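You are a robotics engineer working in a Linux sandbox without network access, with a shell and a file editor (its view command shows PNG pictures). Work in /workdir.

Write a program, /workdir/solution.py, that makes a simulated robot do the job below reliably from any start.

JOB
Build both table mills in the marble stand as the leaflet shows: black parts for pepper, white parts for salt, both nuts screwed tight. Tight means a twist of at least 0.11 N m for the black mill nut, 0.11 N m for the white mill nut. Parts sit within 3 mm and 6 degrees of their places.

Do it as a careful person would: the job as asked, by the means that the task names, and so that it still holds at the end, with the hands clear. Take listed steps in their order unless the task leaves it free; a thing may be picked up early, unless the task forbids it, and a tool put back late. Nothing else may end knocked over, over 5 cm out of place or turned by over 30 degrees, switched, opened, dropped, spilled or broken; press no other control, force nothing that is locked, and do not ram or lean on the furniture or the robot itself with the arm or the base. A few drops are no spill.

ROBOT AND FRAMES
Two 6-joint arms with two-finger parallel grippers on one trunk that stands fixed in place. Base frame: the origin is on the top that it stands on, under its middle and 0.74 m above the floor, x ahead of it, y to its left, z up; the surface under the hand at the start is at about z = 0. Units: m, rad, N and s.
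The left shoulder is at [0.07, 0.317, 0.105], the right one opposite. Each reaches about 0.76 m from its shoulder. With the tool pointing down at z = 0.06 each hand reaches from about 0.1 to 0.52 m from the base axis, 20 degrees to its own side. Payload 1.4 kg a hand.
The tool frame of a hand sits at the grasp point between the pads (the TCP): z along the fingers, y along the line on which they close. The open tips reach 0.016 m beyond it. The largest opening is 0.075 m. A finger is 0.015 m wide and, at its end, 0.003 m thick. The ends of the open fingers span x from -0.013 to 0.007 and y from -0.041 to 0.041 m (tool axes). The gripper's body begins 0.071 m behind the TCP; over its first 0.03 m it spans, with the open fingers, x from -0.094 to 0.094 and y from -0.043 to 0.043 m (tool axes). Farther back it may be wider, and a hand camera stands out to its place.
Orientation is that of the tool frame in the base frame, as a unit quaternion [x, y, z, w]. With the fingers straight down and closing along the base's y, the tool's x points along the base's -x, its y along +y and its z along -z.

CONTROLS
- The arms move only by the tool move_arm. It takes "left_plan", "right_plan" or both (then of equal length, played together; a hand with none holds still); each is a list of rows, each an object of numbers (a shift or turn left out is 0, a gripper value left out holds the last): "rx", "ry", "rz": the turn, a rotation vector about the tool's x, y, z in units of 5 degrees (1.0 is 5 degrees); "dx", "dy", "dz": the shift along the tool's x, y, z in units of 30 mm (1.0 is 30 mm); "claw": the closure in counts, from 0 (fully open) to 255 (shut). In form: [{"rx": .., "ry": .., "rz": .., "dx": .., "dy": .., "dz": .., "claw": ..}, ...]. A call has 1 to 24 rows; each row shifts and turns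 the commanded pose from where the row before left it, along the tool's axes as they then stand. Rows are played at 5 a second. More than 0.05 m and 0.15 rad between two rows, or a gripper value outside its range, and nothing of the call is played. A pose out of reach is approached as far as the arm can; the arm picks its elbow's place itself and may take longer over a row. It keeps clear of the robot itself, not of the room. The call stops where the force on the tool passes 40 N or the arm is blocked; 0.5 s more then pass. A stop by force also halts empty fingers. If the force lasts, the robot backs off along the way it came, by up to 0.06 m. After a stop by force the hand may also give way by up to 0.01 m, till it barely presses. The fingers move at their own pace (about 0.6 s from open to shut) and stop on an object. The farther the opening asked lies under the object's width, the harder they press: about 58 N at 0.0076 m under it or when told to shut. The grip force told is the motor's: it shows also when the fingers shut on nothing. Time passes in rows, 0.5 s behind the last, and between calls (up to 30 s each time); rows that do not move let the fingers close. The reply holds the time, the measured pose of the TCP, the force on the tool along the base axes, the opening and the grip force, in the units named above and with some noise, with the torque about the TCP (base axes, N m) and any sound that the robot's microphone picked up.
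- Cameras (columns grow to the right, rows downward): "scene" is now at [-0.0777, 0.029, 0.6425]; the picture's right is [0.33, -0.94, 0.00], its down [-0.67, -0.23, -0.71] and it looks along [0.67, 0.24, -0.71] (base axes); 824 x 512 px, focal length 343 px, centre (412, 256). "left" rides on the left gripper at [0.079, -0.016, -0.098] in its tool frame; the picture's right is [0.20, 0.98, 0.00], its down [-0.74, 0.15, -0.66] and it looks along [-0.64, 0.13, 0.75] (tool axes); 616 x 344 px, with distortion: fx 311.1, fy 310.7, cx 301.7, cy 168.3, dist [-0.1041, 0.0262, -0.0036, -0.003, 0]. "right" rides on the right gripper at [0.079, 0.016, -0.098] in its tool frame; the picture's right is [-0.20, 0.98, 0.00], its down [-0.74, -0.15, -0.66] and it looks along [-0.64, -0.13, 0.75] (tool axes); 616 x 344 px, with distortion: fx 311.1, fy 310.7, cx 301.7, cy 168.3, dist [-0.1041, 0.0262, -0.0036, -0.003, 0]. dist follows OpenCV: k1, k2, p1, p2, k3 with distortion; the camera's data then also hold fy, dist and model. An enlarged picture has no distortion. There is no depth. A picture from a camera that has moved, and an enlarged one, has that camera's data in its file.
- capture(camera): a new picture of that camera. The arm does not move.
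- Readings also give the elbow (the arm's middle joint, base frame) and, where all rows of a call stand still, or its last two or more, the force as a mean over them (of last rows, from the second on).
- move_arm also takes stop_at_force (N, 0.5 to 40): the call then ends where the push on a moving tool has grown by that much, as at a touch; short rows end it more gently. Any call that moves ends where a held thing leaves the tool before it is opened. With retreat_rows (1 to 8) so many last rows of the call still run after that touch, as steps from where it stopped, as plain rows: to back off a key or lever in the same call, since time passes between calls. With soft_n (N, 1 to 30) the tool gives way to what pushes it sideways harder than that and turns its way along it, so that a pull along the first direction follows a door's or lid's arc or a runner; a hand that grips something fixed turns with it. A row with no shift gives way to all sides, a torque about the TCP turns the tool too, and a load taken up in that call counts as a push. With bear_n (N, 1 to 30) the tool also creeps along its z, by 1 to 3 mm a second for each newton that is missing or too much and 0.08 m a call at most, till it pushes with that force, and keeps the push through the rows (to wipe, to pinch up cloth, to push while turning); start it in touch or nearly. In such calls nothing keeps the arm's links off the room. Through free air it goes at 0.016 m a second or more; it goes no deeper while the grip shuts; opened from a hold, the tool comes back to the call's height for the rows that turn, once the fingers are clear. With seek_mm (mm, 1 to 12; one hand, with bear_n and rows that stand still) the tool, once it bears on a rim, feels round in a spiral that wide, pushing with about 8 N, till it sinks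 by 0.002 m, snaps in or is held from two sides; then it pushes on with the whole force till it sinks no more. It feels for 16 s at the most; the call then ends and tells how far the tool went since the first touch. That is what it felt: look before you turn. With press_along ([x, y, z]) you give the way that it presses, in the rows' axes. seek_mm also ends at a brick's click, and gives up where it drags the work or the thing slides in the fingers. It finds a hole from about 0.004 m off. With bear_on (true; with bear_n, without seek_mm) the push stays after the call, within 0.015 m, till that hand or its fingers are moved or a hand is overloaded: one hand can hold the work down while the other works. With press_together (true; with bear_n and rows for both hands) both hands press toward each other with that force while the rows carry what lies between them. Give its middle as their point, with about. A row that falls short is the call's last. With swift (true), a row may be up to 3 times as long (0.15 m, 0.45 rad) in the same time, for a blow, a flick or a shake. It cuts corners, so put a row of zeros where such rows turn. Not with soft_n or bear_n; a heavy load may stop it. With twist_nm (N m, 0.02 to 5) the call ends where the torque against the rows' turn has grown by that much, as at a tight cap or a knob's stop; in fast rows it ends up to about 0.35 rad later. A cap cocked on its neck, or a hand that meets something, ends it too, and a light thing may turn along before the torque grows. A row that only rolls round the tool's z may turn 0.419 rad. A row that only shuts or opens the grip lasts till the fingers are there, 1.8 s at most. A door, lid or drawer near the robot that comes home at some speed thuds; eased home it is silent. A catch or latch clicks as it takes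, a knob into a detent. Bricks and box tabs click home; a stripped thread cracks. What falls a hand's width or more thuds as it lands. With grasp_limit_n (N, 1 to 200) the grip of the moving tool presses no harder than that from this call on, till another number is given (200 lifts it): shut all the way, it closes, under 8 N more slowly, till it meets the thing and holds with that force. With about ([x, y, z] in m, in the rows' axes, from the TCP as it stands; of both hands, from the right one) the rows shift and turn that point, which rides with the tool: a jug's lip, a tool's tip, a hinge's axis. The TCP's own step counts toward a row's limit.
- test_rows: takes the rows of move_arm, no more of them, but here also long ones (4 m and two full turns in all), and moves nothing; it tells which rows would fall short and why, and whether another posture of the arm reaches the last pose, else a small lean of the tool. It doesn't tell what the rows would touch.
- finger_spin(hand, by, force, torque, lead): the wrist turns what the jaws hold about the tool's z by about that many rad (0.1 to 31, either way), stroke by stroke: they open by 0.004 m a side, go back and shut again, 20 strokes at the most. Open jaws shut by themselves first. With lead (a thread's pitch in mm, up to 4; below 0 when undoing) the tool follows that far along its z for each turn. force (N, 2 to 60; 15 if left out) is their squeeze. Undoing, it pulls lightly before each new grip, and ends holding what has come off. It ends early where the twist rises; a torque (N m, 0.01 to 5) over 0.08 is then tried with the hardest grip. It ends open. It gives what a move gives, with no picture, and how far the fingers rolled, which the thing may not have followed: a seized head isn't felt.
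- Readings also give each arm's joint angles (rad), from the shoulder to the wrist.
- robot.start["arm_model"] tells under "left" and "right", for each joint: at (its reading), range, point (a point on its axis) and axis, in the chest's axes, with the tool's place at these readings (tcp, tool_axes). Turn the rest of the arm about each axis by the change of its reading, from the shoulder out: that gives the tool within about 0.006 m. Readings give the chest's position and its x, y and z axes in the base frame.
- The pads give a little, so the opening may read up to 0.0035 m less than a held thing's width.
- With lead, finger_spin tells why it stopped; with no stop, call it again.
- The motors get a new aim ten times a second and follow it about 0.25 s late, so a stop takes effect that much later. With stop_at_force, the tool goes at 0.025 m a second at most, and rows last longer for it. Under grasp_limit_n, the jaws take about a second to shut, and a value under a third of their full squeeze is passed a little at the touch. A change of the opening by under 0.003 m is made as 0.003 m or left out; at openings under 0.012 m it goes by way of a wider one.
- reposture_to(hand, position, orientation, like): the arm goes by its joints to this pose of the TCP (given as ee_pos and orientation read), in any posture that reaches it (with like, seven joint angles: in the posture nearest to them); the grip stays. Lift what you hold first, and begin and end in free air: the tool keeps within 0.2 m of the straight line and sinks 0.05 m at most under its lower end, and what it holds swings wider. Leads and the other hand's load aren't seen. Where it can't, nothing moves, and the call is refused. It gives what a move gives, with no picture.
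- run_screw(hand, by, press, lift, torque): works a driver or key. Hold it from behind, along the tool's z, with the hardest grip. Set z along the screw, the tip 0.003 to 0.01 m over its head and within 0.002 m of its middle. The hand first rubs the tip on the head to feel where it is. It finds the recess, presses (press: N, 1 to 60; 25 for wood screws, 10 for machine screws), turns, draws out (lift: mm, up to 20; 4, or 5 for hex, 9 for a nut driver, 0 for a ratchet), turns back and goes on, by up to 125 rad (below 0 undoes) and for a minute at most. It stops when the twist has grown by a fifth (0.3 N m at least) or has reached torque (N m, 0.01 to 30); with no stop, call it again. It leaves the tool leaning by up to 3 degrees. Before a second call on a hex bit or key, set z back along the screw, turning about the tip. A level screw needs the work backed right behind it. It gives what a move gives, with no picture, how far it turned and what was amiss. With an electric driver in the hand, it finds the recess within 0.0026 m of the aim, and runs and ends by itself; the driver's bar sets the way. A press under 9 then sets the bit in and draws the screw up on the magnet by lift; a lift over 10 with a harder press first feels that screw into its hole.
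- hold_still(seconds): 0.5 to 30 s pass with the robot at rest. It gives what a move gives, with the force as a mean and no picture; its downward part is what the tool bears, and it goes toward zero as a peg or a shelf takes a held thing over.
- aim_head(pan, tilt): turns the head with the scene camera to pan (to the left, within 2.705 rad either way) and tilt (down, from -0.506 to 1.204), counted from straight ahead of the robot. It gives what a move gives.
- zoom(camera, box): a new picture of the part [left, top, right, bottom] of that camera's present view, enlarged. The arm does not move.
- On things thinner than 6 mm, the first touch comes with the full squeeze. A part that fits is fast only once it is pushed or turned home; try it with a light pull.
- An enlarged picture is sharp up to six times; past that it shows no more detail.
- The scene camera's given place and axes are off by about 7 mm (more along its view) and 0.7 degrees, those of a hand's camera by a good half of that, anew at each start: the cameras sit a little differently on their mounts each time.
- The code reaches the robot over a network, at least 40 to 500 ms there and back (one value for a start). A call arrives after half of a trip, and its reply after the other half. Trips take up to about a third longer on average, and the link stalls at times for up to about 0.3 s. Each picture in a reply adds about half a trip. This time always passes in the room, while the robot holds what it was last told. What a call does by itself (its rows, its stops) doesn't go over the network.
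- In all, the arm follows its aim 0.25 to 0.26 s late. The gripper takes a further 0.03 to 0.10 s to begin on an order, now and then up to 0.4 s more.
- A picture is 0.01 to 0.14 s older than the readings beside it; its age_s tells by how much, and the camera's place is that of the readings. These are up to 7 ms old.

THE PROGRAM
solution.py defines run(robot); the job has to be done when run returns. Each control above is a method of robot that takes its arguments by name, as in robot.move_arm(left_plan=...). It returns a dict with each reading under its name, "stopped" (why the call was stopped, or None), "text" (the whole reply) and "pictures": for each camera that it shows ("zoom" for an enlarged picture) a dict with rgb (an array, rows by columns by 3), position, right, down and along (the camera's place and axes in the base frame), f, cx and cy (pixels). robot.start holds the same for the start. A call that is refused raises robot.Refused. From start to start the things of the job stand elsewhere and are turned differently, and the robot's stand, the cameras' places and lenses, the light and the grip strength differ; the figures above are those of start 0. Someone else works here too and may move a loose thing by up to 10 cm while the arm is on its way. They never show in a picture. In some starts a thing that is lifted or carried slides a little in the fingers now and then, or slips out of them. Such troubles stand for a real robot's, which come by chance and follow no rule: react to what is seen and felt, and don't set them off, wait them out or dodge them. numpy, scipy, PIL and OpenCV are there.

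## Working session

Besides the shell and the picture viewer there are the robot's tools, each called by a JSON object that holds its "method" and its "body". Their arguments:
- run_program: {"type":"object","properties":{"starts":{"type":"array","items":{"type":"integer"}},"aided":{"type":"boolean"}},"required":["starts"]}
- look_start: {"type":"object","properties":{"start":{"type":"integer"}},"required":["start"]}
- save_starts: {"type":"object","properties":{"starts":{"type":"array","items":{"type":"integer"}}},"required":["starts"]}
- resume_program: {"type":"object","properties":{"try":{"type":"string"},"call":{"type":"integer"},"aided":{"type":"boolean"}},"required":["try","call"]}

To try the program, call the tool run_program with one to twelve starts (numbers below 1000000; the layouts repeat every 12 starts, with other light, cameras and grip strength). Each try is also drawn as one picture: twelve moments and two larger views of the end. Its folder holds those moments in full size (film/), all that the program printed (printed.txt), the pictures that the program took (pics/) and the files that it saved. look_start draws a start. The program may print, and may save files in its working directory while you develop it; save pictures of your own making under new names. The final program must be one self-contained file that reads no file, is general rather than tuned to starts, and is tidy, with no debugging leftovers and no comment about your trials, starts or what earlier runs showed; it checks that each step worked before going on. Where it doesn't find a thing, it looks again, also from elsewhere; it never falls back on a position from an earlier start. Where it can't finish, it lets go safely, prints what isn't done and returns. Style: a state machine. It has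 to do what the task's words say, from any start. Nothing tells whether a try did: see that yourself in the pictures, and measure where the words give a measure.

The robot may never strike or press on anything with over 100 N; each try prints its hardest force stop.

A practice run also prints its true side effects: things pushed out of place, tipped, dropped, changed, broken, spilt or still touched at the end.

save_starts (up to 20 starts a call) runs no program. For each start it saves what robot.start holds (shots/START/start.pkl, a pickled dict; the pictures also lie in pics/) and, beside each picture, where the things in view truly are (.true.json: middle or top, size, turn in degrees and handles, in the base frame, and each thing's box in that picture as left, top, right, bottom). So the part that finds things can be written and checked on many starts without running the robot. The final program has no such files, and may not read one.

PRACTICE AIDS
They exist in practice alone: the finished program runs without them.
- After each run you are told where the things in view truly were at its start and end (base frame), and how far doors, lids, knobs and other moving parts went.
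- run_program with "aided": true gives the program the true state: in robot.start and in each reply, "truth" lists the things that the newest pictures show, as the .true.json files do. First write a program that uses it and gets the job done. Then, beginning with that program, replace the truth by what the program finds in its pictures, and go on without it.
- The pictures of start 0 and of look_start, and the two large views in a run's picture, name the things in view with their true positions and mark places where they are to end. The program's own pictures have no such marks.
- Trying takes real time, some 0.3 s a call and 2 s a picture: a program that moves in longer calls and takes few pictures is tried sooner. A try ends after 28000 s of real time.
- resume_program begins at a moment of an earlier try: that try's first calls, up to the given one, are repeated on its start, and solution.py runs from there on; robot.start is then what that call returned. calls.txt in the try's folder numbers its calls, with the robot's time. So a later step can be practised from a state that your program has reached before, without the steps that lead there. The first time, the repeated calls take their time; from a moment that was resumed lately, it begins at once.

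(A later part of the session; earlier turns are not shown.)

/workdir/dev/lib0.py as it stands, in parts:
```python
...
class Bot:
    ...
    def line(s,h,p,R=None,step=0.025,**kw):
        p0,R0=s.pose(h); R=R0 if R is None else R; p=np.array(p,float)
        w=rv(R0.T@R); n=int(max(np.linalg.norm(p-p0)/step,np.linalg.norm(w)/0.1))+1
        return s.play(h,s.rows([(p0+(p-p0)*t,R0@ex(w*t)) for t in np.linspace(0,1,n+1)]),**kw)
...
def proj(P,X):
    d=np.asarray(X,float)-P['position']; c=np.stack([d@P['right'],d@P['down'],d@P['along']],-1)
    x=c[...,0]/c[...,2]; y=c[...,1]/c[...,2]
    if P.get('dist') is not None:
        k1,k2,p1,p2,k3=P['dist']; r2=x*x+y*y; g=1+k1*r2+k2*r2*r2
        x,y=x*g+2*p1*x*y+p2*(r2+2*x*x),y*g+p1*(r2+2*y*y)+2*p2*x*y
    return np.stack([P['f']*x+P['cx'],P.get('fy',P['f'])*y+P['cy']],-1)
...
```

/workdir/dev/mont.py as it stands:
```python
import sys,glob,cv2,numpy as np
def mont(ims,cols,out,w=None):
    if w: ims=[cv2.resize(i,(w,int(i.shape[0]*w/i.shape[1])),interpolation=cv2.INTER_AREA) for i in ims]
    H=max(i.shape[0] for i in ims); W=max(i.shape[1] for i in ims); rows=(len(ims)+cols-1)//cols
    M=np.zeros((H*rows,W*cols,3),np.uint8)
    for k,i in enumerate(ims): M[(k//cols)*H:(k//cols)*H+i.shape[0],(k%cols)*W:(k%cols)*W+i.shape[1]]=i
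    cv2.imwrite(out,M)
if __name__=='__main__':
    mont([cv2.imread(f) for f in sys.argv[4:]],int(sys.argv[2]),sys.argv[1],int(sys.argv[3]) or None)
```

```bash
cd /workdir; df -h . | tail -1; du -sh runs
cd dev; cat > p1_base.py <<'E'
"""Builds a pepper mill and a salt mill in their marble stand.

The left hand assembles. The right hand fetches what the left cannot reach and lends its camera
for a view from the side. Lengths are in m and angles in rad, unless a name or a note says mm.
"""
import itertools

import cv2
import numpy as np
from scipy import ndimage
from scipy.spatial import ConvexHull
from scipy.spatial.transform import Rotation

MM = 0.001
UP = np.array([0.0, 0.0, 1.0])


class Trouble(Exception):
    """A step did not work; the state machine decides what is tried next."""


# ---------------------------------------------------------------------------------- geometry

def vec(*values):
    return np.array(values, float)


def norm(v):
    return np.linalg.norm(v, axis=-1)


def unit(v):
    return v / np.maximum(norm(v), 1e-12)[..., None]


def wrap(angle):
    return (angle + np.pi) % (2 * np.pi) - np.pi


def level(angle):
    """The level direction with this bearing."""
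    return vec(np.cos(angle), np.sin(angle), 0.0)


def bearing(v):
    return np.arctan2(v[..., 1], v[..., 0])


def at_height(point, z):
    return vec(point[0], point[1], z)


def rot(rotvec):
    return Rotation.from_rotvec(rotvec).as_matrix()


def rotvec_of(matrix):
    return Rotation.from_matrix(matrix).as_rotvec()


def angle_between(a, b):
    return np.arctan2(norm(np.cross(a, b)), np.sum(a * b, axis=-1))


def turn_onto(a, b):
    """The shortest turn that takes direction a to direction b, as a rotation vector."""
    axis = np.cross(a, b)
    if norm(axis) < 1e-9:
        axis = np.cross(a, vec(0.6, 0.8, 0.0))
    return unit(axis) * angle_between(a, b)


class Pose:
    """A place p and axes R (as columns)."""

    def __init__(self, p, R=None):
        self.p = np.array(p, float)
        self.R = np.eye(3) if R is None else np.array(R, float)

    @staticmethod
    def along(p, axis):
        return Pose(p, rot(turn_onto(UP, axis)))

    @property
    def axis(self):
        return self.R[:, 2]

    def point(self, local):
        return np.asarray(local) @ self.R.T + self.p

    def local(self, points):
        return (np.asarray(points) - self.p) @ self.R

    def on_axis(self, height):
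        return self.p + self.axis * height

    def __mul__(self, other):
        return Pose(self.point(other.p), self.R @ other.R)

    def inverse(self):
        return Pose(-self.p @ self.R, self.R.T)

    def shifted(self, shift):
        return Pose(self.p + shift, self.R)

    def turned(self, rotvec, about):
        R = rot(rotvec)
        return Pose(about + R @ (self.p - about), R @ self.R)

E
cat > p2_vision.py <<'E'

# ---------------------------------------------------------------------------------- pictures

class View:
    """An undistorted picture with its camera."""

    BINS = 8
    CHANNELS = np.float32([[0.33, 0.34, 0.33], [0.7, 0.0, -0.7], [-0.4, 0.8, -0.4]])

    def __init__(self, picture):
        self.rgb = np.asarray(picture["rgb"], np.float32)
        self.size = vec(self.rgb.shape[1], self.rgb.shape[0])
        self.eye = np.array(picture["position"], float)
        self.axes = np.array([picture[k] for k in ("right", "down", "along")], float)
        self.f = float(picture["f"])
        self.centre = vec(picture["cx"], picture["cy"]) - 0.5
        self._cache = {}

    def project(self, points):
        c = (np.asarray(points) - self.eye) @ self.axes.T
        return self.centre + self.f * c[..., :2] / np.maximum(c[..., 2:], 1e-3)

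    def depth(self, points):
        return (np.asarray(points) - self.eye) @ self.axes[2]

    def ray(self, pixels):
        xy = (np.asarray(pixels) - self.centre) / self.f
        return xy @ self.axes[:2] + self.axes[2]

    def on_plane(self, pixels, z=0.0):
        ray = self.ray(pixels)
        return self.eye + ray * (z - self.eye[2]) / np.minimum(ray[..., 2:], -1e-3)

    def holds(self, pixels, border=3):
        return np.all((pixels > border) & (pixels < self.size - 1 - border), axis=-1)

    @staticmethod
    def sample(image, pixels):
        """The image's values at pixels of any array shape."""
        flat = np.asarray(pixels, np.float32).reshape(-1, 2)
        grid = np.zeros((len(flat) // 1024 + 1, 1024, 2), np.float32)
        grid.reshape(-1, 2)[:len(flat)] = flat
        values = cv2.remap(image, grid, None, cv2.INTER_LINEAR, borderMode=cv2.BORDER_REPLICATE)
        return values.reshape((-1,) + image.shape[2:])[:len(flat)].reshape(pixels.shape[:-1] + image.shape[2:])

    def slopes(self, blur):
        """Slopes of brightness and colour along columns and rows, in units of the picture's grain."""
        if ("slopes", blur) not in self._cache:
            smooth = cv2.GaussianBlur(self.rgb @ self.CHANNELS.T, (0, 0), blur)
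            gx = cv2.Sobel(smooth, cv2.CV_32F, 1, 0, ksize=1) / 2
            gy = cv2.Sobel(smooth, cv2.CV_32F, 0, 1, ksize=1) / 2
            grain = np.percentile(np.abs(gx[::3, ::3]), 40, axis=(0, 1)) * 1.9
            scale = np.maximum(grain, 0.3 / blur).astype(np.float32)
            self._cache["slopes", blur] = gx / scale, gy / scale
        return self._cache["slopes", blur]

    @staticmethod
    def edge_worth(across, along):
        """0 to 1: how surely slopes across and along a line mean an edge on that line."""
        strength = np.maximum(norm(across) - 0.8 * norm(along), 0.0)
        return strength ** 2 / (strength ** 2 + 9.0)

    def edge_maps(self):
        """For each direction of the normal, a half-size map of the edges' worth."""
        if "maps" not in self._cache:
            gx, gy = (g[::2, ::2] for g in self.slopes(1.6))
            angles = np.arange(self.BINS) * np.pi / self.BINS
            worth = [self.edge_worth(gx * c + gy * s, gy * c - gx * s).astype(np.float32)
                     for c, s in zip(np.cos(angles), np.sin(angles))]
            self._cache["maps"] = [cv2.GaussianBlur(w, (0, 0), 0.7) for w in worth]
        return self._cache["maps"]

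    def edge_profiles(self, pixels, normals, offsets, blur):
        """The worth of an edge at each offset along each normal."""
        tangents = normals[:, ::-1] * (-1, 1)
        spots = (pixels[:, None, None] + normals[:, None, None] * offsets[None, :, None, None]
                 + tangents[:, None, None] * vec(-2.5, 0.0, 2.5)[None, None, :, None])
        gx, gy = (self.sample(g, spots).mean(axis=2) for g in self.slopes(blur))
        nx, ny = normals[:, :1, None], normals[:, 1:, None]
        across, along = gx * nx + gy * ny, gy * nx - gx * ny
        return self.edge_worth(across, along), norm(across)


# ---------------------------------------------------------------------------------- shapes

class Turned:
    """A solid of revolution about its z. Its outlines are lists of (radius, height) in mm.

    `walls` give a silhouette, `rims` show as circles; each ends with a weight. `section` is a
    list of polygons of the solid, for what it hides.
    """

    CELL = 0.25 * MM

    def __init__(self, section, walls, rims):
        self.section, self.walls, self.rims = section, walls, rims
        corners = np.vstack(section) * MM
        self.radius, self.height = corners.max(axis=0)
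        solid = np.zeros((int(self.height / self.CELL) + 4, int(self.radius / self.CELL) + 4), np.uint8)
        for polygon in section:
            cv2.fillPoly(solid, [np.round(np.array(polygon) * MM / self.CELL + (0, 1)).astype(np.int32)], 1)
        self.solid = cv2.erode(solid, np.ones((5, 5), np.uint8)) > 0

    def topped(self, other, lift):
        """This solid with another one on its axis, `lift` higher."""
        dz = lift / MM
        return Turned(self.section + [[(r, z + dz) for r, z in polygon] for polygon in other.section],
                      self.walls + [(r0, z0 + dz, r1, z1 + dz, w) for r0, z0, r1, z1, w in other.walls],
                      self.rims + [(r, z + dz, w) for r, z, w in other.rims])

    def hides(self, pose, points, eye):
        """Which of the points this solid hides from the eye."""
        start = pose.local(points)
        ray = unit(pose.local(eye) - start)
        middle, reach = vec(0, 0, self.height / 2), np.hypot(self.radius, self.height / 2)
        nearest = np.sum((middle - start) * ray, axis=1)
        steps = np.maximum(nearest[:, None] + np.arange(-reach, reach, 0.8 * MM), 0.0)
        spots = start[:, None] + ray[:, None] * steps[..., None]
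        column = np.minimum(np.hypot(spots[..., 0], spots[..., 1]) / self.CELL, self.solid.shape[1] - 1)
        row = np.clip(spots[..., 2] / self.CELL + 1.5, 0, self.solid.shape[0] - 1)
        return self.solid[row.astype(int), column.astype(int)].any(axis=1)

    def edges(self, pose, eye, spacing):
        """Points on the edges that the eye sees, with their directions, weights and line numbers."""
        seen_from = pose.local(eye)
        distance, facing = np.hypot(*seen_from[:2]) + 1e-9, bearing(seen_from)
        lines = []
        for number, (r, z, weight) in enumerate(self.rims):
            t = np.linspace(0, 2 * np.pi, max(12, int(2 * np.pi * r * MM / spacing)), endpoint=False)
            c, s = np.cos(t), np.sin(t)
            lines.append((np.c_[r * c, r * s, z + 0 * t] * MM, np.c_[-s, c, 0 * t], weight, number))
        for number, (r0, z0, r1, z1, weight) in enumerate(self.walls, len(self.rims)):
            cosine = (r0 * MM + (r1 - r0) / (z1 - z0) * (seen_from[2] - z0 * MM)) / distance
            if abs(cosine) < 1:
                count = max(2, int(abs(z1 - z0) * MM / spacing))
                t = (np.arange(count)[:, None] + 0.5) / count
                for side in (-1, 1):
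                    out = level(facing + side * np.arccos(cosine))
                    a, b = (out * r0 + UP * z0) * MM, (out * r1 + UP * z1) * MM
                    lines.append((a + (b - a) * t, unit(b - a) + 0 * t, weight, number))
        return visible_edges(self, pose, eye, lines)


def visible_edges(shape, pose, eye, lines):
    points = pose.point(np.vstack([line[0] for line in lines]))
    tangents = np.vstack([line[1] for line in lines]) @ pose.R.T
    weights, numbers = (np.concatenate([np.full(len(line[0]), line[k]) for line in lines]) for k in (2, 3))
    shown = ~shape.hides(pose, points, eye)
    return points[shown], tangents[shown], weights[shown], numbers[shown]


class Stand:
    """The marble stand: x runs from the pepper well to the salt well, the labels lie toward -y."""

    HALF = vec(0.105, 0.05)
    CORNER = 0.006
    WELLS = {"pepper": vec(-0.055, 0.008, 0.012), "salt": vec(0.055, 0.008, 0.012)}
    WELL_RADIUS = 0.0293
    radius, height = 0.116, 0.026

    def hides(self, pose, points, eye):
        start = pose.local(points)
        ray = unit(pose.local(eye) - start)
        spots = start[:, None] + ray[:, None] * np.arange(1, 80, 2.0)[None, :, None] * MM
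        inside = np.all(np.abs(spots[..., :2]) < self.HALF - 0.5 * MM, axis=-1) & (spots[..., 2] < self.height - 0.3 * MM)
        for well in self.WELLS.values():
            inside &= norm(spots[..., :2] - well[:2]) > self.WELL_RADIUS + 0.3 * MM
        return inside.any(axis=1)

    def edges(self, pose, eye, spacing):
        lines = []
        for (z, weight), k, side in itertools.product(((self.height, 1.0), (0.0, 0.3)), (0, 1), (-1, 1)):
            run = np.arange(-self.HALF[k] + self.CORNER, self.HALF[k] - self.CORNER, spacing)
            points = np.tile(vec(*(side * self.HALF), z), (len(run), 1))
            points[:, k] = run
            lines.append((points, np.tile(np.eye(3)[k], (len(run), 1)), weight, len(lines)))
        t = np.arange(0, 2 * np.pi, spacing / self.WELL_RADIUS)
        circle, tangents = np.c_[np.cos(t), np.sin(t), 0 * t], np.c_[-np.sin(t), np.cos(t), 0 * t]
        for well in self.WELLS.values():
            lines.append((at_height(well, self.height) + circle * self.WELL_RADIUS, tangents, 1.0, len(lines)))
            lines.append((well + circle * self.WELL_RADIUS, tangents, 0.3, len(lines)))
        return visible_edges(self, pose, eye, lines)


class Finger:
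    """One finger as a convex solid, in the tool's frame with its pad on y = 0, a little oversize."""

    def __init__(self, side):
        outline = [(-7, 17.5, 4), (7.5, 17.5, 4), (10, 0, 9), (-25, 0, 9), (11, -45, 30), (-95, -50, 30),
                   (11, -70, 30), (-95, -70, 30)]
        corners = [(x, side * y, z) for x, z, thickness in outline for y in (-0.3, thickness)]
        self.planes = ConvexHull(np.array(corners) * MM).equations

    def hides(self, pose, points, eye):
        start = pose.local(points)
        outside = start @ self.planes[:, :3].T + self.planes[:, 3]
        closing = (pose.local(eye) - start) @ self.planes[:, :3].T
        crossing = -outside / np.where(np.abs(closing) < 1e-12, 1e-12, closing)
        enters = np.where(closing < 0, crossing, 0.0).max(axis=1)
        leaves = np.where(closing >= 0, crossing, 1.0).min(axis=1)
        return enters < leaves


STAND = Stand()
FINGERS = {side: Finger(side) for side in (-1, 1)}
SHAPES = {
    "jar": Turned(
        [[(0, 0), (25, 0), (28, 4), (26, 88), (26, 90), (21, 90), (21, 102), (18, 102), (18, 96), (3, 96),
          (3, 146.5), (1.7, 148), (0, 148)]],
        [(27.8, 6, 25.6, 84, 0.4), (21, 91, 21, 101, 1), (3, 97, 3, 139, 1), (3, 140, 3, 146.3, 2)],
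        [(26, 90, 1), (26, 87.5, 0.5), (21, 102, 1), (18, 102, 1), (21, 90, 0.3), (18, 96, 0.3), (27, 1, 0.3),
         (1.7, 148, 1)]),
    "spring": Turned(
        [[(5.2, 0), (6.5, 0), (6.5, 16), (5.2, 16)]],
        [(6.4, 0, 6.4, 16, 1)],
        [(6.4, 0.3, 1), (6.4, 15.7, 1)]),
    "ring": Turned(
        [[(13.2, 0), (17, 0), (17, 24), (13.2, 24)]],
        [(17, 0.5, 17, 23.5, 1)],
        [(17, 0.3, 1), (16.8, 23.8, 1), (13.3, 24, 1)]),
    "cone": Turned(
        [[(3.6, 0), (7.5, 0), (11.2, 10), (11.2, 20), (3.6, 20)]],
        [(7.7, 0.5, 11.1, 10, 1), (11.2, 10, 11.2, 19, 1)],
        [(7.5, 0, 1), (10.8, 19.7, 0.7), (3.6, 20, 1.5)]),
    "crown": Turned(
        [[(22, 0), (27, 0), (27, 49), (26, 50), (3.7, 50), (3.7, 44), (22, 44)]],
        [(27, 1, 27, 48, 1)],
        [(27, 0.2, 0.7), (26.5, 49.7, 1), (3.7, 50, 3)]),
    "nut": Turned(
        [[(0, 0), (12, 0), (12.7, 1), (12.7, 14.5), (10.7, 17), (0, 17)]],
        [(12.7, 1, 12.7, 14.5, 1)],
        [(12.3, 0.3, 1), (10.7, 17, 1)]),
}
SEATS = {"spring": 0.096, "ring": 0.096, "cone": 0.112, "crown": 0.090, "nut": 0.140}


# ---------------------------------------------------------------------------------- fitting

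class Fit:
    """Lays a shape's edges onto those of a picture, starting from a guessed pose.

    `spread` (m) and `tilt` (rad) tell how far off the guess may be; `depth` does so along the line
    of sight. `screens` are (shape, pose) pairs that may stand in front; they keep their place
    beside the shape. `span` limits the edges that count to these heights of the shape.
    """

    def __init__(self, view, shape, guess, spread, tilt=0.05, depth=None, screens=(), span=None):
        self.view, self.shape, self.guess, self.screens, self.span = view, shape, guess, screens, span
        self.pivot_height = np.mean(span) if span else shape.height / 2
        self.pivot = guess.on_axis(self.pivot_height)
        self.spread, self.pose, self.score, self.share, self.lines = spread, guess, 0.0, 0.0, {}
        sight = unit(self.pivot - view.eye)
        self.scale = view.f / max(view.depth(self.pivot), 0.02)
        self.prior = np.zeros((6, 6))
        self.prior[:3, :3] = ((np.eye(3) - np.outer(sight, sight)) / spread ** 2
                              + np.outer(sight, sight) / (depth or spread) ** 2)
        self.prior[3:, 3:] = np.eye(3) / tilt ** 2

    def edges(self, pose):
        size = min(self.shape.radius, self.shape.height) * self.scale
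        points, tangents, weights, numbers = self.shape.edges(pose, self.view.eye, np.clip(size / 14, 2, 7) / self.scale)
        keep = np.ones(len(points), bool)
        if self.span:
            heights = pose.local(points)[:, 2]
            keep &= (heights >= self.span[0]) & (heights <= self.span[1])
        shift = pose.on_axis(self.pivot_height) - self.pivot
        for shape, place in self.screens:
            keep &= ~shape.hides(place.shifted(shift), points, self.view.eye)
        return points[keep], tangents[keep], weights[keep], numbers[keep]

    def in_picture(self, points, tangents):
        pixels = self.view.project(points)
        run = unit(self.view.project(points + tangents * 1e-4) - pixels)
        return pixels, run[:, ::-1] * (1, -1)

    def starts(self, count):
        """The likeliest shifts of the guess across the line of sight."""
        points, tangents, weights, _ = self.edges(self.guess)
        reach = int(np.clip(2.5 * self.spread * self.scale / 2, 2, 130))
        pixels, normals = self.in_picture(points, tangents)
        bins = np.round(bearing(normals) / np.pi * View.BINS).astype(int) % View.BINS
        maps = [np.pad(m, 2 * reach + 1, constant_values=0.12) for m in self.view.edge_maps()]
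        total = np.zeros((2 * reach + 1,) * 2, np.float32)
        near = self.view.holds(pixels, -2 * reach + 2)
        for (x, y), k, weight in zip(np.round(pixels[near] / 2).astype(int) + reach + 1, bins[near], weights[near]):
            total += np.float32(weight) * maps[k][y:y + 2 * reach + 1, x:x + 2 * reach + 1]
        steps = np.arange(-reach, reach + 1) * 2 / self.scale
        total = total / max(weights[near].sum(), 1e-6) - 0.006 * (steps[:, None] ** 2 + steps ** 2) / self.spread ** 2
        rows, columns = np.nonzero(total == ndimage.maximum_filter(total, 5))
        best = np.argsort(-total[rows, columns])[:count]
        return [self.guess.shifted(steps[columns[i]] * self.view.axes[0] + steps[rows[i]] * self.view.axes[1])
                for i in best]

    def error(self, pose):
        return np.r_[pose.on_axis(self.pivot_height) - self.pivot, rotvec_of(pose.R @ self.guess.R.T)]

    def refine(self, pose, slacks=(5, 4, 3, 2.2, 1.6, 1.2, 1.0, 1.0)):
        """Draws the edges, round by round, to the picture's edges within a shrinking slack (px)."""
        for round_number, slack in enumerate(slacks):
            if round_number % 3 == 0:
                points, tangents, weights, _ = self.edges(pose)
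                local, runs = pose.local(points), tangents @ pose.R
            points = pose.point(local)
            pixels, normals = self.in_picture(points, runs @ pose.R.T)
            offsets = np.linspace(-2.5, 2.5, 21) * slack
            worth, strength = self.view.edge_profiles(pixels, normals, offsets, 1.6 if slack > 2 else 1.1)
            crest = (strength / (ndimage.maximum_filter1d(strength, int(8 / slack) * 2 + 1, axis=1) + 1e-6)) ** 6
            belief = worth * crest * np.exp(-0.5 * (offsets / slack) ** 2)
            mass = belief.sum(axis=1) + 1e-9
            misses = belief @ offsets / mass
            trust = belief.max(axis=1)
            trust = weights * self.view.holds(pixels) * trust / (trust + 0.15) / (6 * (slack ** 2 + 0.5))
            pivot = pose.on_axis(self.pivot_height)
            pull = (self.view.f * normals @ self.view.axes[:2]
                    - np.sum(normals * (pixels - self.view.centre), axis=1)[:, None] * self.view.axes[2])
            pull /= self.view.depth(points)[:, None]
            J = np.c_[pull, np.cross(points - pivot, pull)]
            step = np.linalg.solve(J.T @ (J * trust[:, None]) + self.prior,
                                   1.3 * J.T @ (trust * misses) - self.prior @ self.error(pose))
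            pose = pose.turned(step[3:], pivot).shifted(step[:3])
        return pose

    def rate(self, pose):
        """The share of the edges that the picture bears out, the share in view, and the former by line."""
        points, tangents, weights, numbers = self.edges(pose)
        pixels, normals = self.in_picture(points, tangents)
        shown = self.view.holds(pixels)
        if shown.sum() < 8:
            return 0.0, 0.0, {}
        worth = self.view.edge_profiles(pixels, normals, vec(-1, 0, 1), 1.1)[0].max(axis=1)
        lines = {n: worth[shown & (numbers == n)].mean() for n in np.unique(numbers[shown])}
        return np.average(worth[shown], weights=weights[shown]), weights[shown].sum() / weights.sum(), lines

    def run(self, tries=3):
        """Searches and refines; with no tries, only refines the guess."""
        if len(self.edges(self.guess)[0]) < 8:
            return self
        best = -np.inf
        for start in self.starts(tries) if tries else [self.guess]:
            pose = self.refine(start)
            score, share, lines = self.rate(pose)
            error = self.error(pose)
            merit = score * share ** 0.3 - 0.004 * error @ self.prior @ error
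            if merit > best:
                best, self.pose, self.score, self.share, self.lines = merit, pose, score, share, lines
        return self

E
cat > build.sh <<'E'
#!/bin/sh
cd /workdir/dev && cat p[0-9]_*.py > mill.py
E
chmod +x build.sh; ./build.sh
cat > vt.py <<'E'
from mill import *
import pickle,glob,time
from mont import mont
np.set_printoptions(precision=2,suppress=True,linewidth=160)
def rec(run,n): return pickle.load(open(glob.glob(f'/workdir/runs/{run}*/rec{n:03d}.pkl')[0],'rb'))
def draw(view,fits,gamma=1.5,txt='',up=1,crop=None):
    im=(255*(view.rgb[:,:,::-1]/255.)**(1/gamma)).astype(np.uint8).copy()
    if up!=1: im=cv2.resize(im,None,fx=up,fy=up,interpolation=cv2.INTER_CUBIC)
    for k,f in enumerate(fits):
        for u in (view.project(f.edges(f.pose)[0])+.5)*up-.5:
            x,y=int(round(u[0])),int(round(u[1]))
            if 0<=x<im.shape[1]-1 and 0<=y<im.shape[0]-1: im[y:y+2,x:x+2]=[(0,255,0),(255,0,255),(0,255,255)][k%3]
    if crop:
        c=(view.project(fits[0].pose.on_axis(fits[0].pivot_height))*up).astype(int)
        im=np.pad(im,((crop,crop),(crop,crop),(0,0))); c=np.clip(c,0,[im.shape[1]-2*crop,im.shape[0]-2*crop])
        im=im[c[1]:c[1]+2*crop,c[0]:c[0]+2*crop].copy()
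    cv2.putText(im,txt,(4,14),0,.45,(255,255,0)); return im
def resid(f):
    P,T,w,n=f.edges(f.pose); px,nr=f.in_picture(P,T); off=np.linspace(-5,5,41)
    loc=f.pose.local(P); out=np.sign(np.sum(nr*(f.view.project(f.pose.point(loc*[1.02,1.02,1]))-px),1))
    worth,s=f.view.edge_profiles(px,nr*out[:,None],off,1.1); ok=f.view.holds(px)
    return {int(k):(round(off[np.argmax(np.sqrt(s[ok&(n==k)]).mean(0))]/f.scale*1000,2),round(float(f.lines.get(k,0)),2)) for k in np.unique(n[ok])}
E
cat > t1.py <<'E'
from vt import *
T={'bcone':[0.281,0.469,0],'bring':[0.351,0.465,0],'wcone':[0.421,0.439,0],'bnut':[0.473,0.509,0],'wnut':[0.479,0.214,0],'wjar':[0.335,0.073,0]}
ims=[]
for n in (5,7,9,11,13,15,19,21,23,25,27,29):
    r=rec('005',n); v=View(r['pic']); t=r['tag']; t0=time.time()
    f=Fit(v,SHAPES[t[1:]],Pose(T[t]),.006,span=(.07,.15) if 'jar' in t else None).run()
    print(n,t,round(f.score,2),(f.pose.on_axis(f.pivot_height)-f.pivot)*1000,np.degrees(f.error(f.pose)[3:]),round(time.time()-t0,2),{k:tuple(map(float,x)) for k,x in resid(f).items()})
    ims.append(draw(v,[f],txt=t,up=1.4,crop=200))
mont(ims,4,'/tmp/a.png')
E
python3 t1.py
```

```text
/dev/vda        252G  1.7G   80G   3% /
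284M	runs
5 bcone 0.82 [-2.5  -3.25  5.17] [-0.54  3.47  0.06] 0.08 {0: (0.0, 0.8), 1: (0.22, 0.71), 2: (0.0, 0.95), 3: (0.48, 0.74), 4: (-0.09, 0.98)}
7 bcone 0.82 [-3.83 -4.9   1.91] [-1.25  3.86 -0.01] 0.08 {0: (0.04, 0.86), 1: (-0.04, 0.74), 2: (0.04, 0.86), 3: (0.3, 0.73), 4: (-0.04, 0.98)}
9 bring 0.86 [-0.32 -2.8   1.16] [1.19 1.48 0.36] 0.09 {0: (0.04, 0.9), 1: (0.09, 0.94), 2: (-0.17, 0.73), 3: (-0.17, 0.88)}
11 bring 0.87 [ 0.67 -1.19 -2.22] [ 0.46  1.15 -0.  ] 0.09 {0: (0.0, 0.95), 1: (0.0, 0.83), 2: (-0.08, 0.82), 3: (-0.04, 0.96)}
13 wcone 0.84 [-0.1  -3.53  1.69] [0.54 0.13 0.04] 0.07 {0: (-0.04, 0.55), 1: (-0.04, 0.77), 2: (0.0, 1.0), 3: (-0.09, 0.73), 4: (0.17, 0.97)}
15 wcone 0.74 [-5.09 -5.8   2.86] [-0.52  2.16  0.02] 0.08 {0: (0.04, 0.57), 1: (0.0, 0.6), 2: (-0.09, 0.99), 3: (0.51, 0.66), 4: (0.09, 0.93)}
19 bnut 0.86 [-1.98 -5.42  3.08] [ 0.83  1.98 -0.  ] 0.07 {0: (0.08, 0.88), 1: (0.0, 0.81), 2: (0.13, 0.94)}
21 wnut 0.96 [-3.44  0.36  8.82] [ 1.62  0.5  -0.04] 0.07 {0: (0.0, 0.92), 1: (0.0, 0.97), 2: (0.09, 0.99)}
23 wnut 0.84 [-3.29  0.45  1.74] [ 0.01 -0.04  0.01] 0.07 {0: (-0.09, 0.8), 1: (0.04, 0.83), 2: (0.13, 0.91)}
25 wjar 0.89 [ 4.33  5.87 -3.2 ] [2.58 1.65 0.  ] 0.16 {0: (0.0, 0.96), 1: (0.17, 0.88), 2: (-0.25, 0.9), 3: (0.08, 0.97), 4: (0.08, 0.83), 5: (0.25, 0.8), 7: (0.42, 0.64), 9: (0.08, 0.97), 10: (0.0, 0.74), 11: (-0.92, 0.94)}
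27 wjar 0.9 [ 3.47  3.65 -3.56] [ 2.12  1.11 -0.  ] 0.16 {0: (0.0, 0.97), 1: (-1.71, 0.86), 2: (-0.17, 0.96), 3: (-0.09, 0.92), 4: (0.09, 0.8), 5: (0.09, 0.8), 7: (-1.54, 0.67), 9: (0.0, 0.77), 10: (-0.09, 0.83), 11: (-0.17, 0.99)}
29 wjar 0.92 [ 3.15  2.45 -3.4 ] [ 1.19  0.27 -0.  ] 0.16 {0: (-0.08, 0.99), 1: (0.33, 0.78), 2: (0.0, 0.96), 3: (-0.49, 0.99), 4: (-0.16, 0.96), 5: (0.08, 0.98), 7: (0.65, 0.42), 9: (0.0, 0.96), 10: (-0.25, 0.83), 11: (-1.63, 0.97)}
```

View /tmp/a.png

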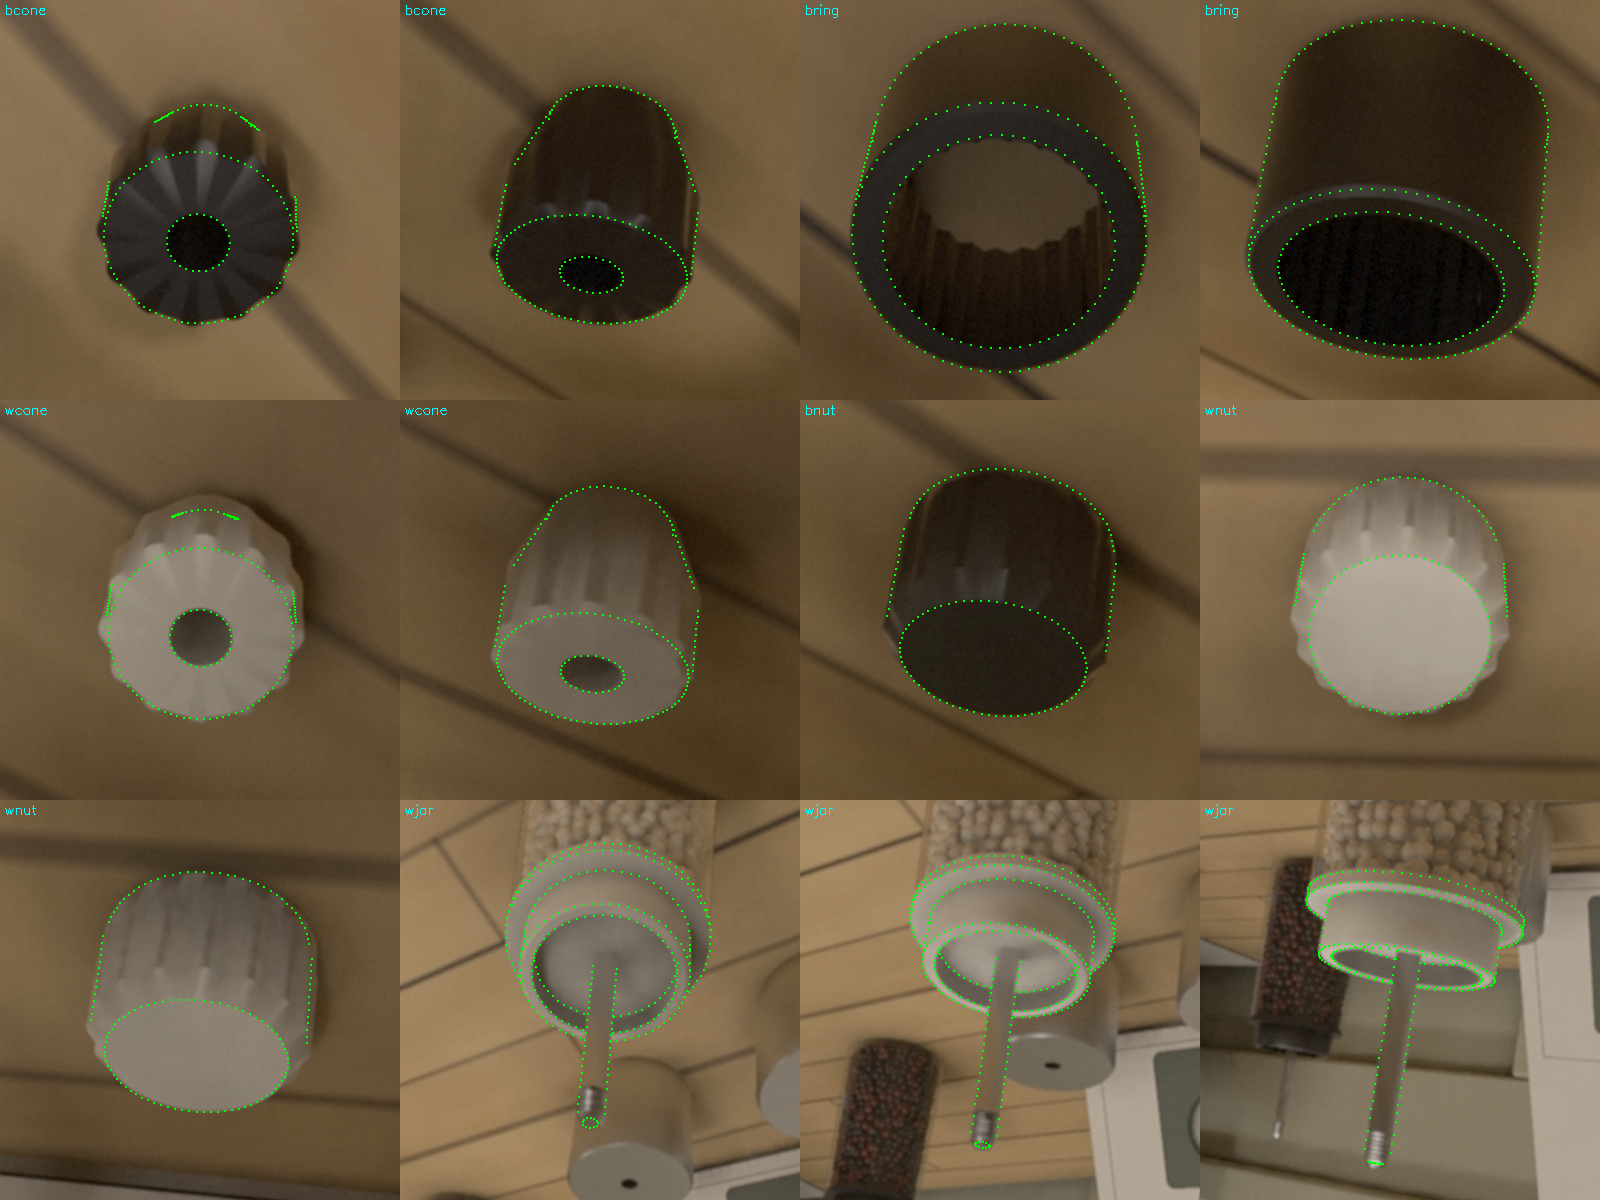

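```bash
cd /workdir; ls; ls dev; cat dev/p1_base.py
```

```text
dev
pics
runs
shots
solution.py
start0
__pycache__
build.sh
exp_aided1.py
geo.py
gr.py
kin0.py
lib0.py
mill.py
mont.py
ov.py
p1_base.py
p2_vision.py
show.py
t1.py
vt.py
"""Builds a pepper mill and a salt mill in their marble stand.

The left hand assembles. The right hand fetches what the left cannot reach and lends its camera
for a view from the side. Lengths are in m and angles in rad, unless a name or a note says mm.
"""
import itertools

import cv2
import numpy as np
from scipy import ndimage
from scipy.spatial import ConvexHull
from scipy.spatial.transform import Rotation

MM = 0.001
UP = np.array([0.0, 0.0, 1.0])


class Trouble(Exception):
    """A step did not work; the state machine decides what is tried next."""


# ---------------------------------------------------------------------------------- geometry

def vec(*values):
    return np.array(values, float)


def norm(v):
    return np.linalg.norm(v, axis=-1)


def unit(v):
    return v / np.maximum(norm(v), 1e-12)[..., None]


def wrap(angle):
    return (angle + np.pi) % (2 * np.pi) - np.pi


def level(angle):
    """The level direction with this bearing."""
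    return vec(np.cos(angle), np.sin(angle), 0.0)


def bearing(v):
    return np.arctan2(v[..., 1], v[..., 0])


def at_height(point, z):
    return vec(point[0], point[1], z)


def rot(rotvec):
    return Rotation.from_rotvec(rotvec).as_matrix()


def rotvec_of(matrix):
    return Rotation.from_matrix(matrix).as_rotvec()


def angle_between(a, b):
    return np.arctan2(norm(np.cross(a, b)), np.sum(a * b, axis=-1))


def turn_onto(a, b):
    """The shortest turn that takes direction a to direction b, as a rotation vector."""
    axis = np.cross(a, b)
    if norm(axis) < 1e-9:
        axis = np.cross(a, vec(0.6, 0.8, 0.0))
    return unit(axis) * angle_between(a, b)


class Pose:
    """A place p and axes R (as columns)."""

    def __init__(self, p, R=None):
        self.p = np.array(p, float)
        self.R = np.eye(3) if R is None else np.array(R, float)

    @staticmethod
    def along(p, axis):
        return Pose(p, rot(turn_onto(UP, axis)))

    @property
    def axis(self):
        return self.R[:, 2]

    def point(self, local):
        return np.asarray(local) @ self.R.T + self.p

    def local(self, points):
        return (np.asarray(points) - self.p) @ self.R

    def on_axis(self, height):
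        return self.p + self.axis * height

    def __mul__(self, other):
        return Pose(self.point(other.p), self.R @ other.R)

    def inverse(self):
        return Pose(-self.p @ self.R, self.R.T)

    def shifted(self, shift):
        return Pose(self.p + shift, self.R)

    def turned(self, rotvec, about):
        R = rot(rotvec)
        return Pose(about + R @ (self.p - about), R @ self.R)
```

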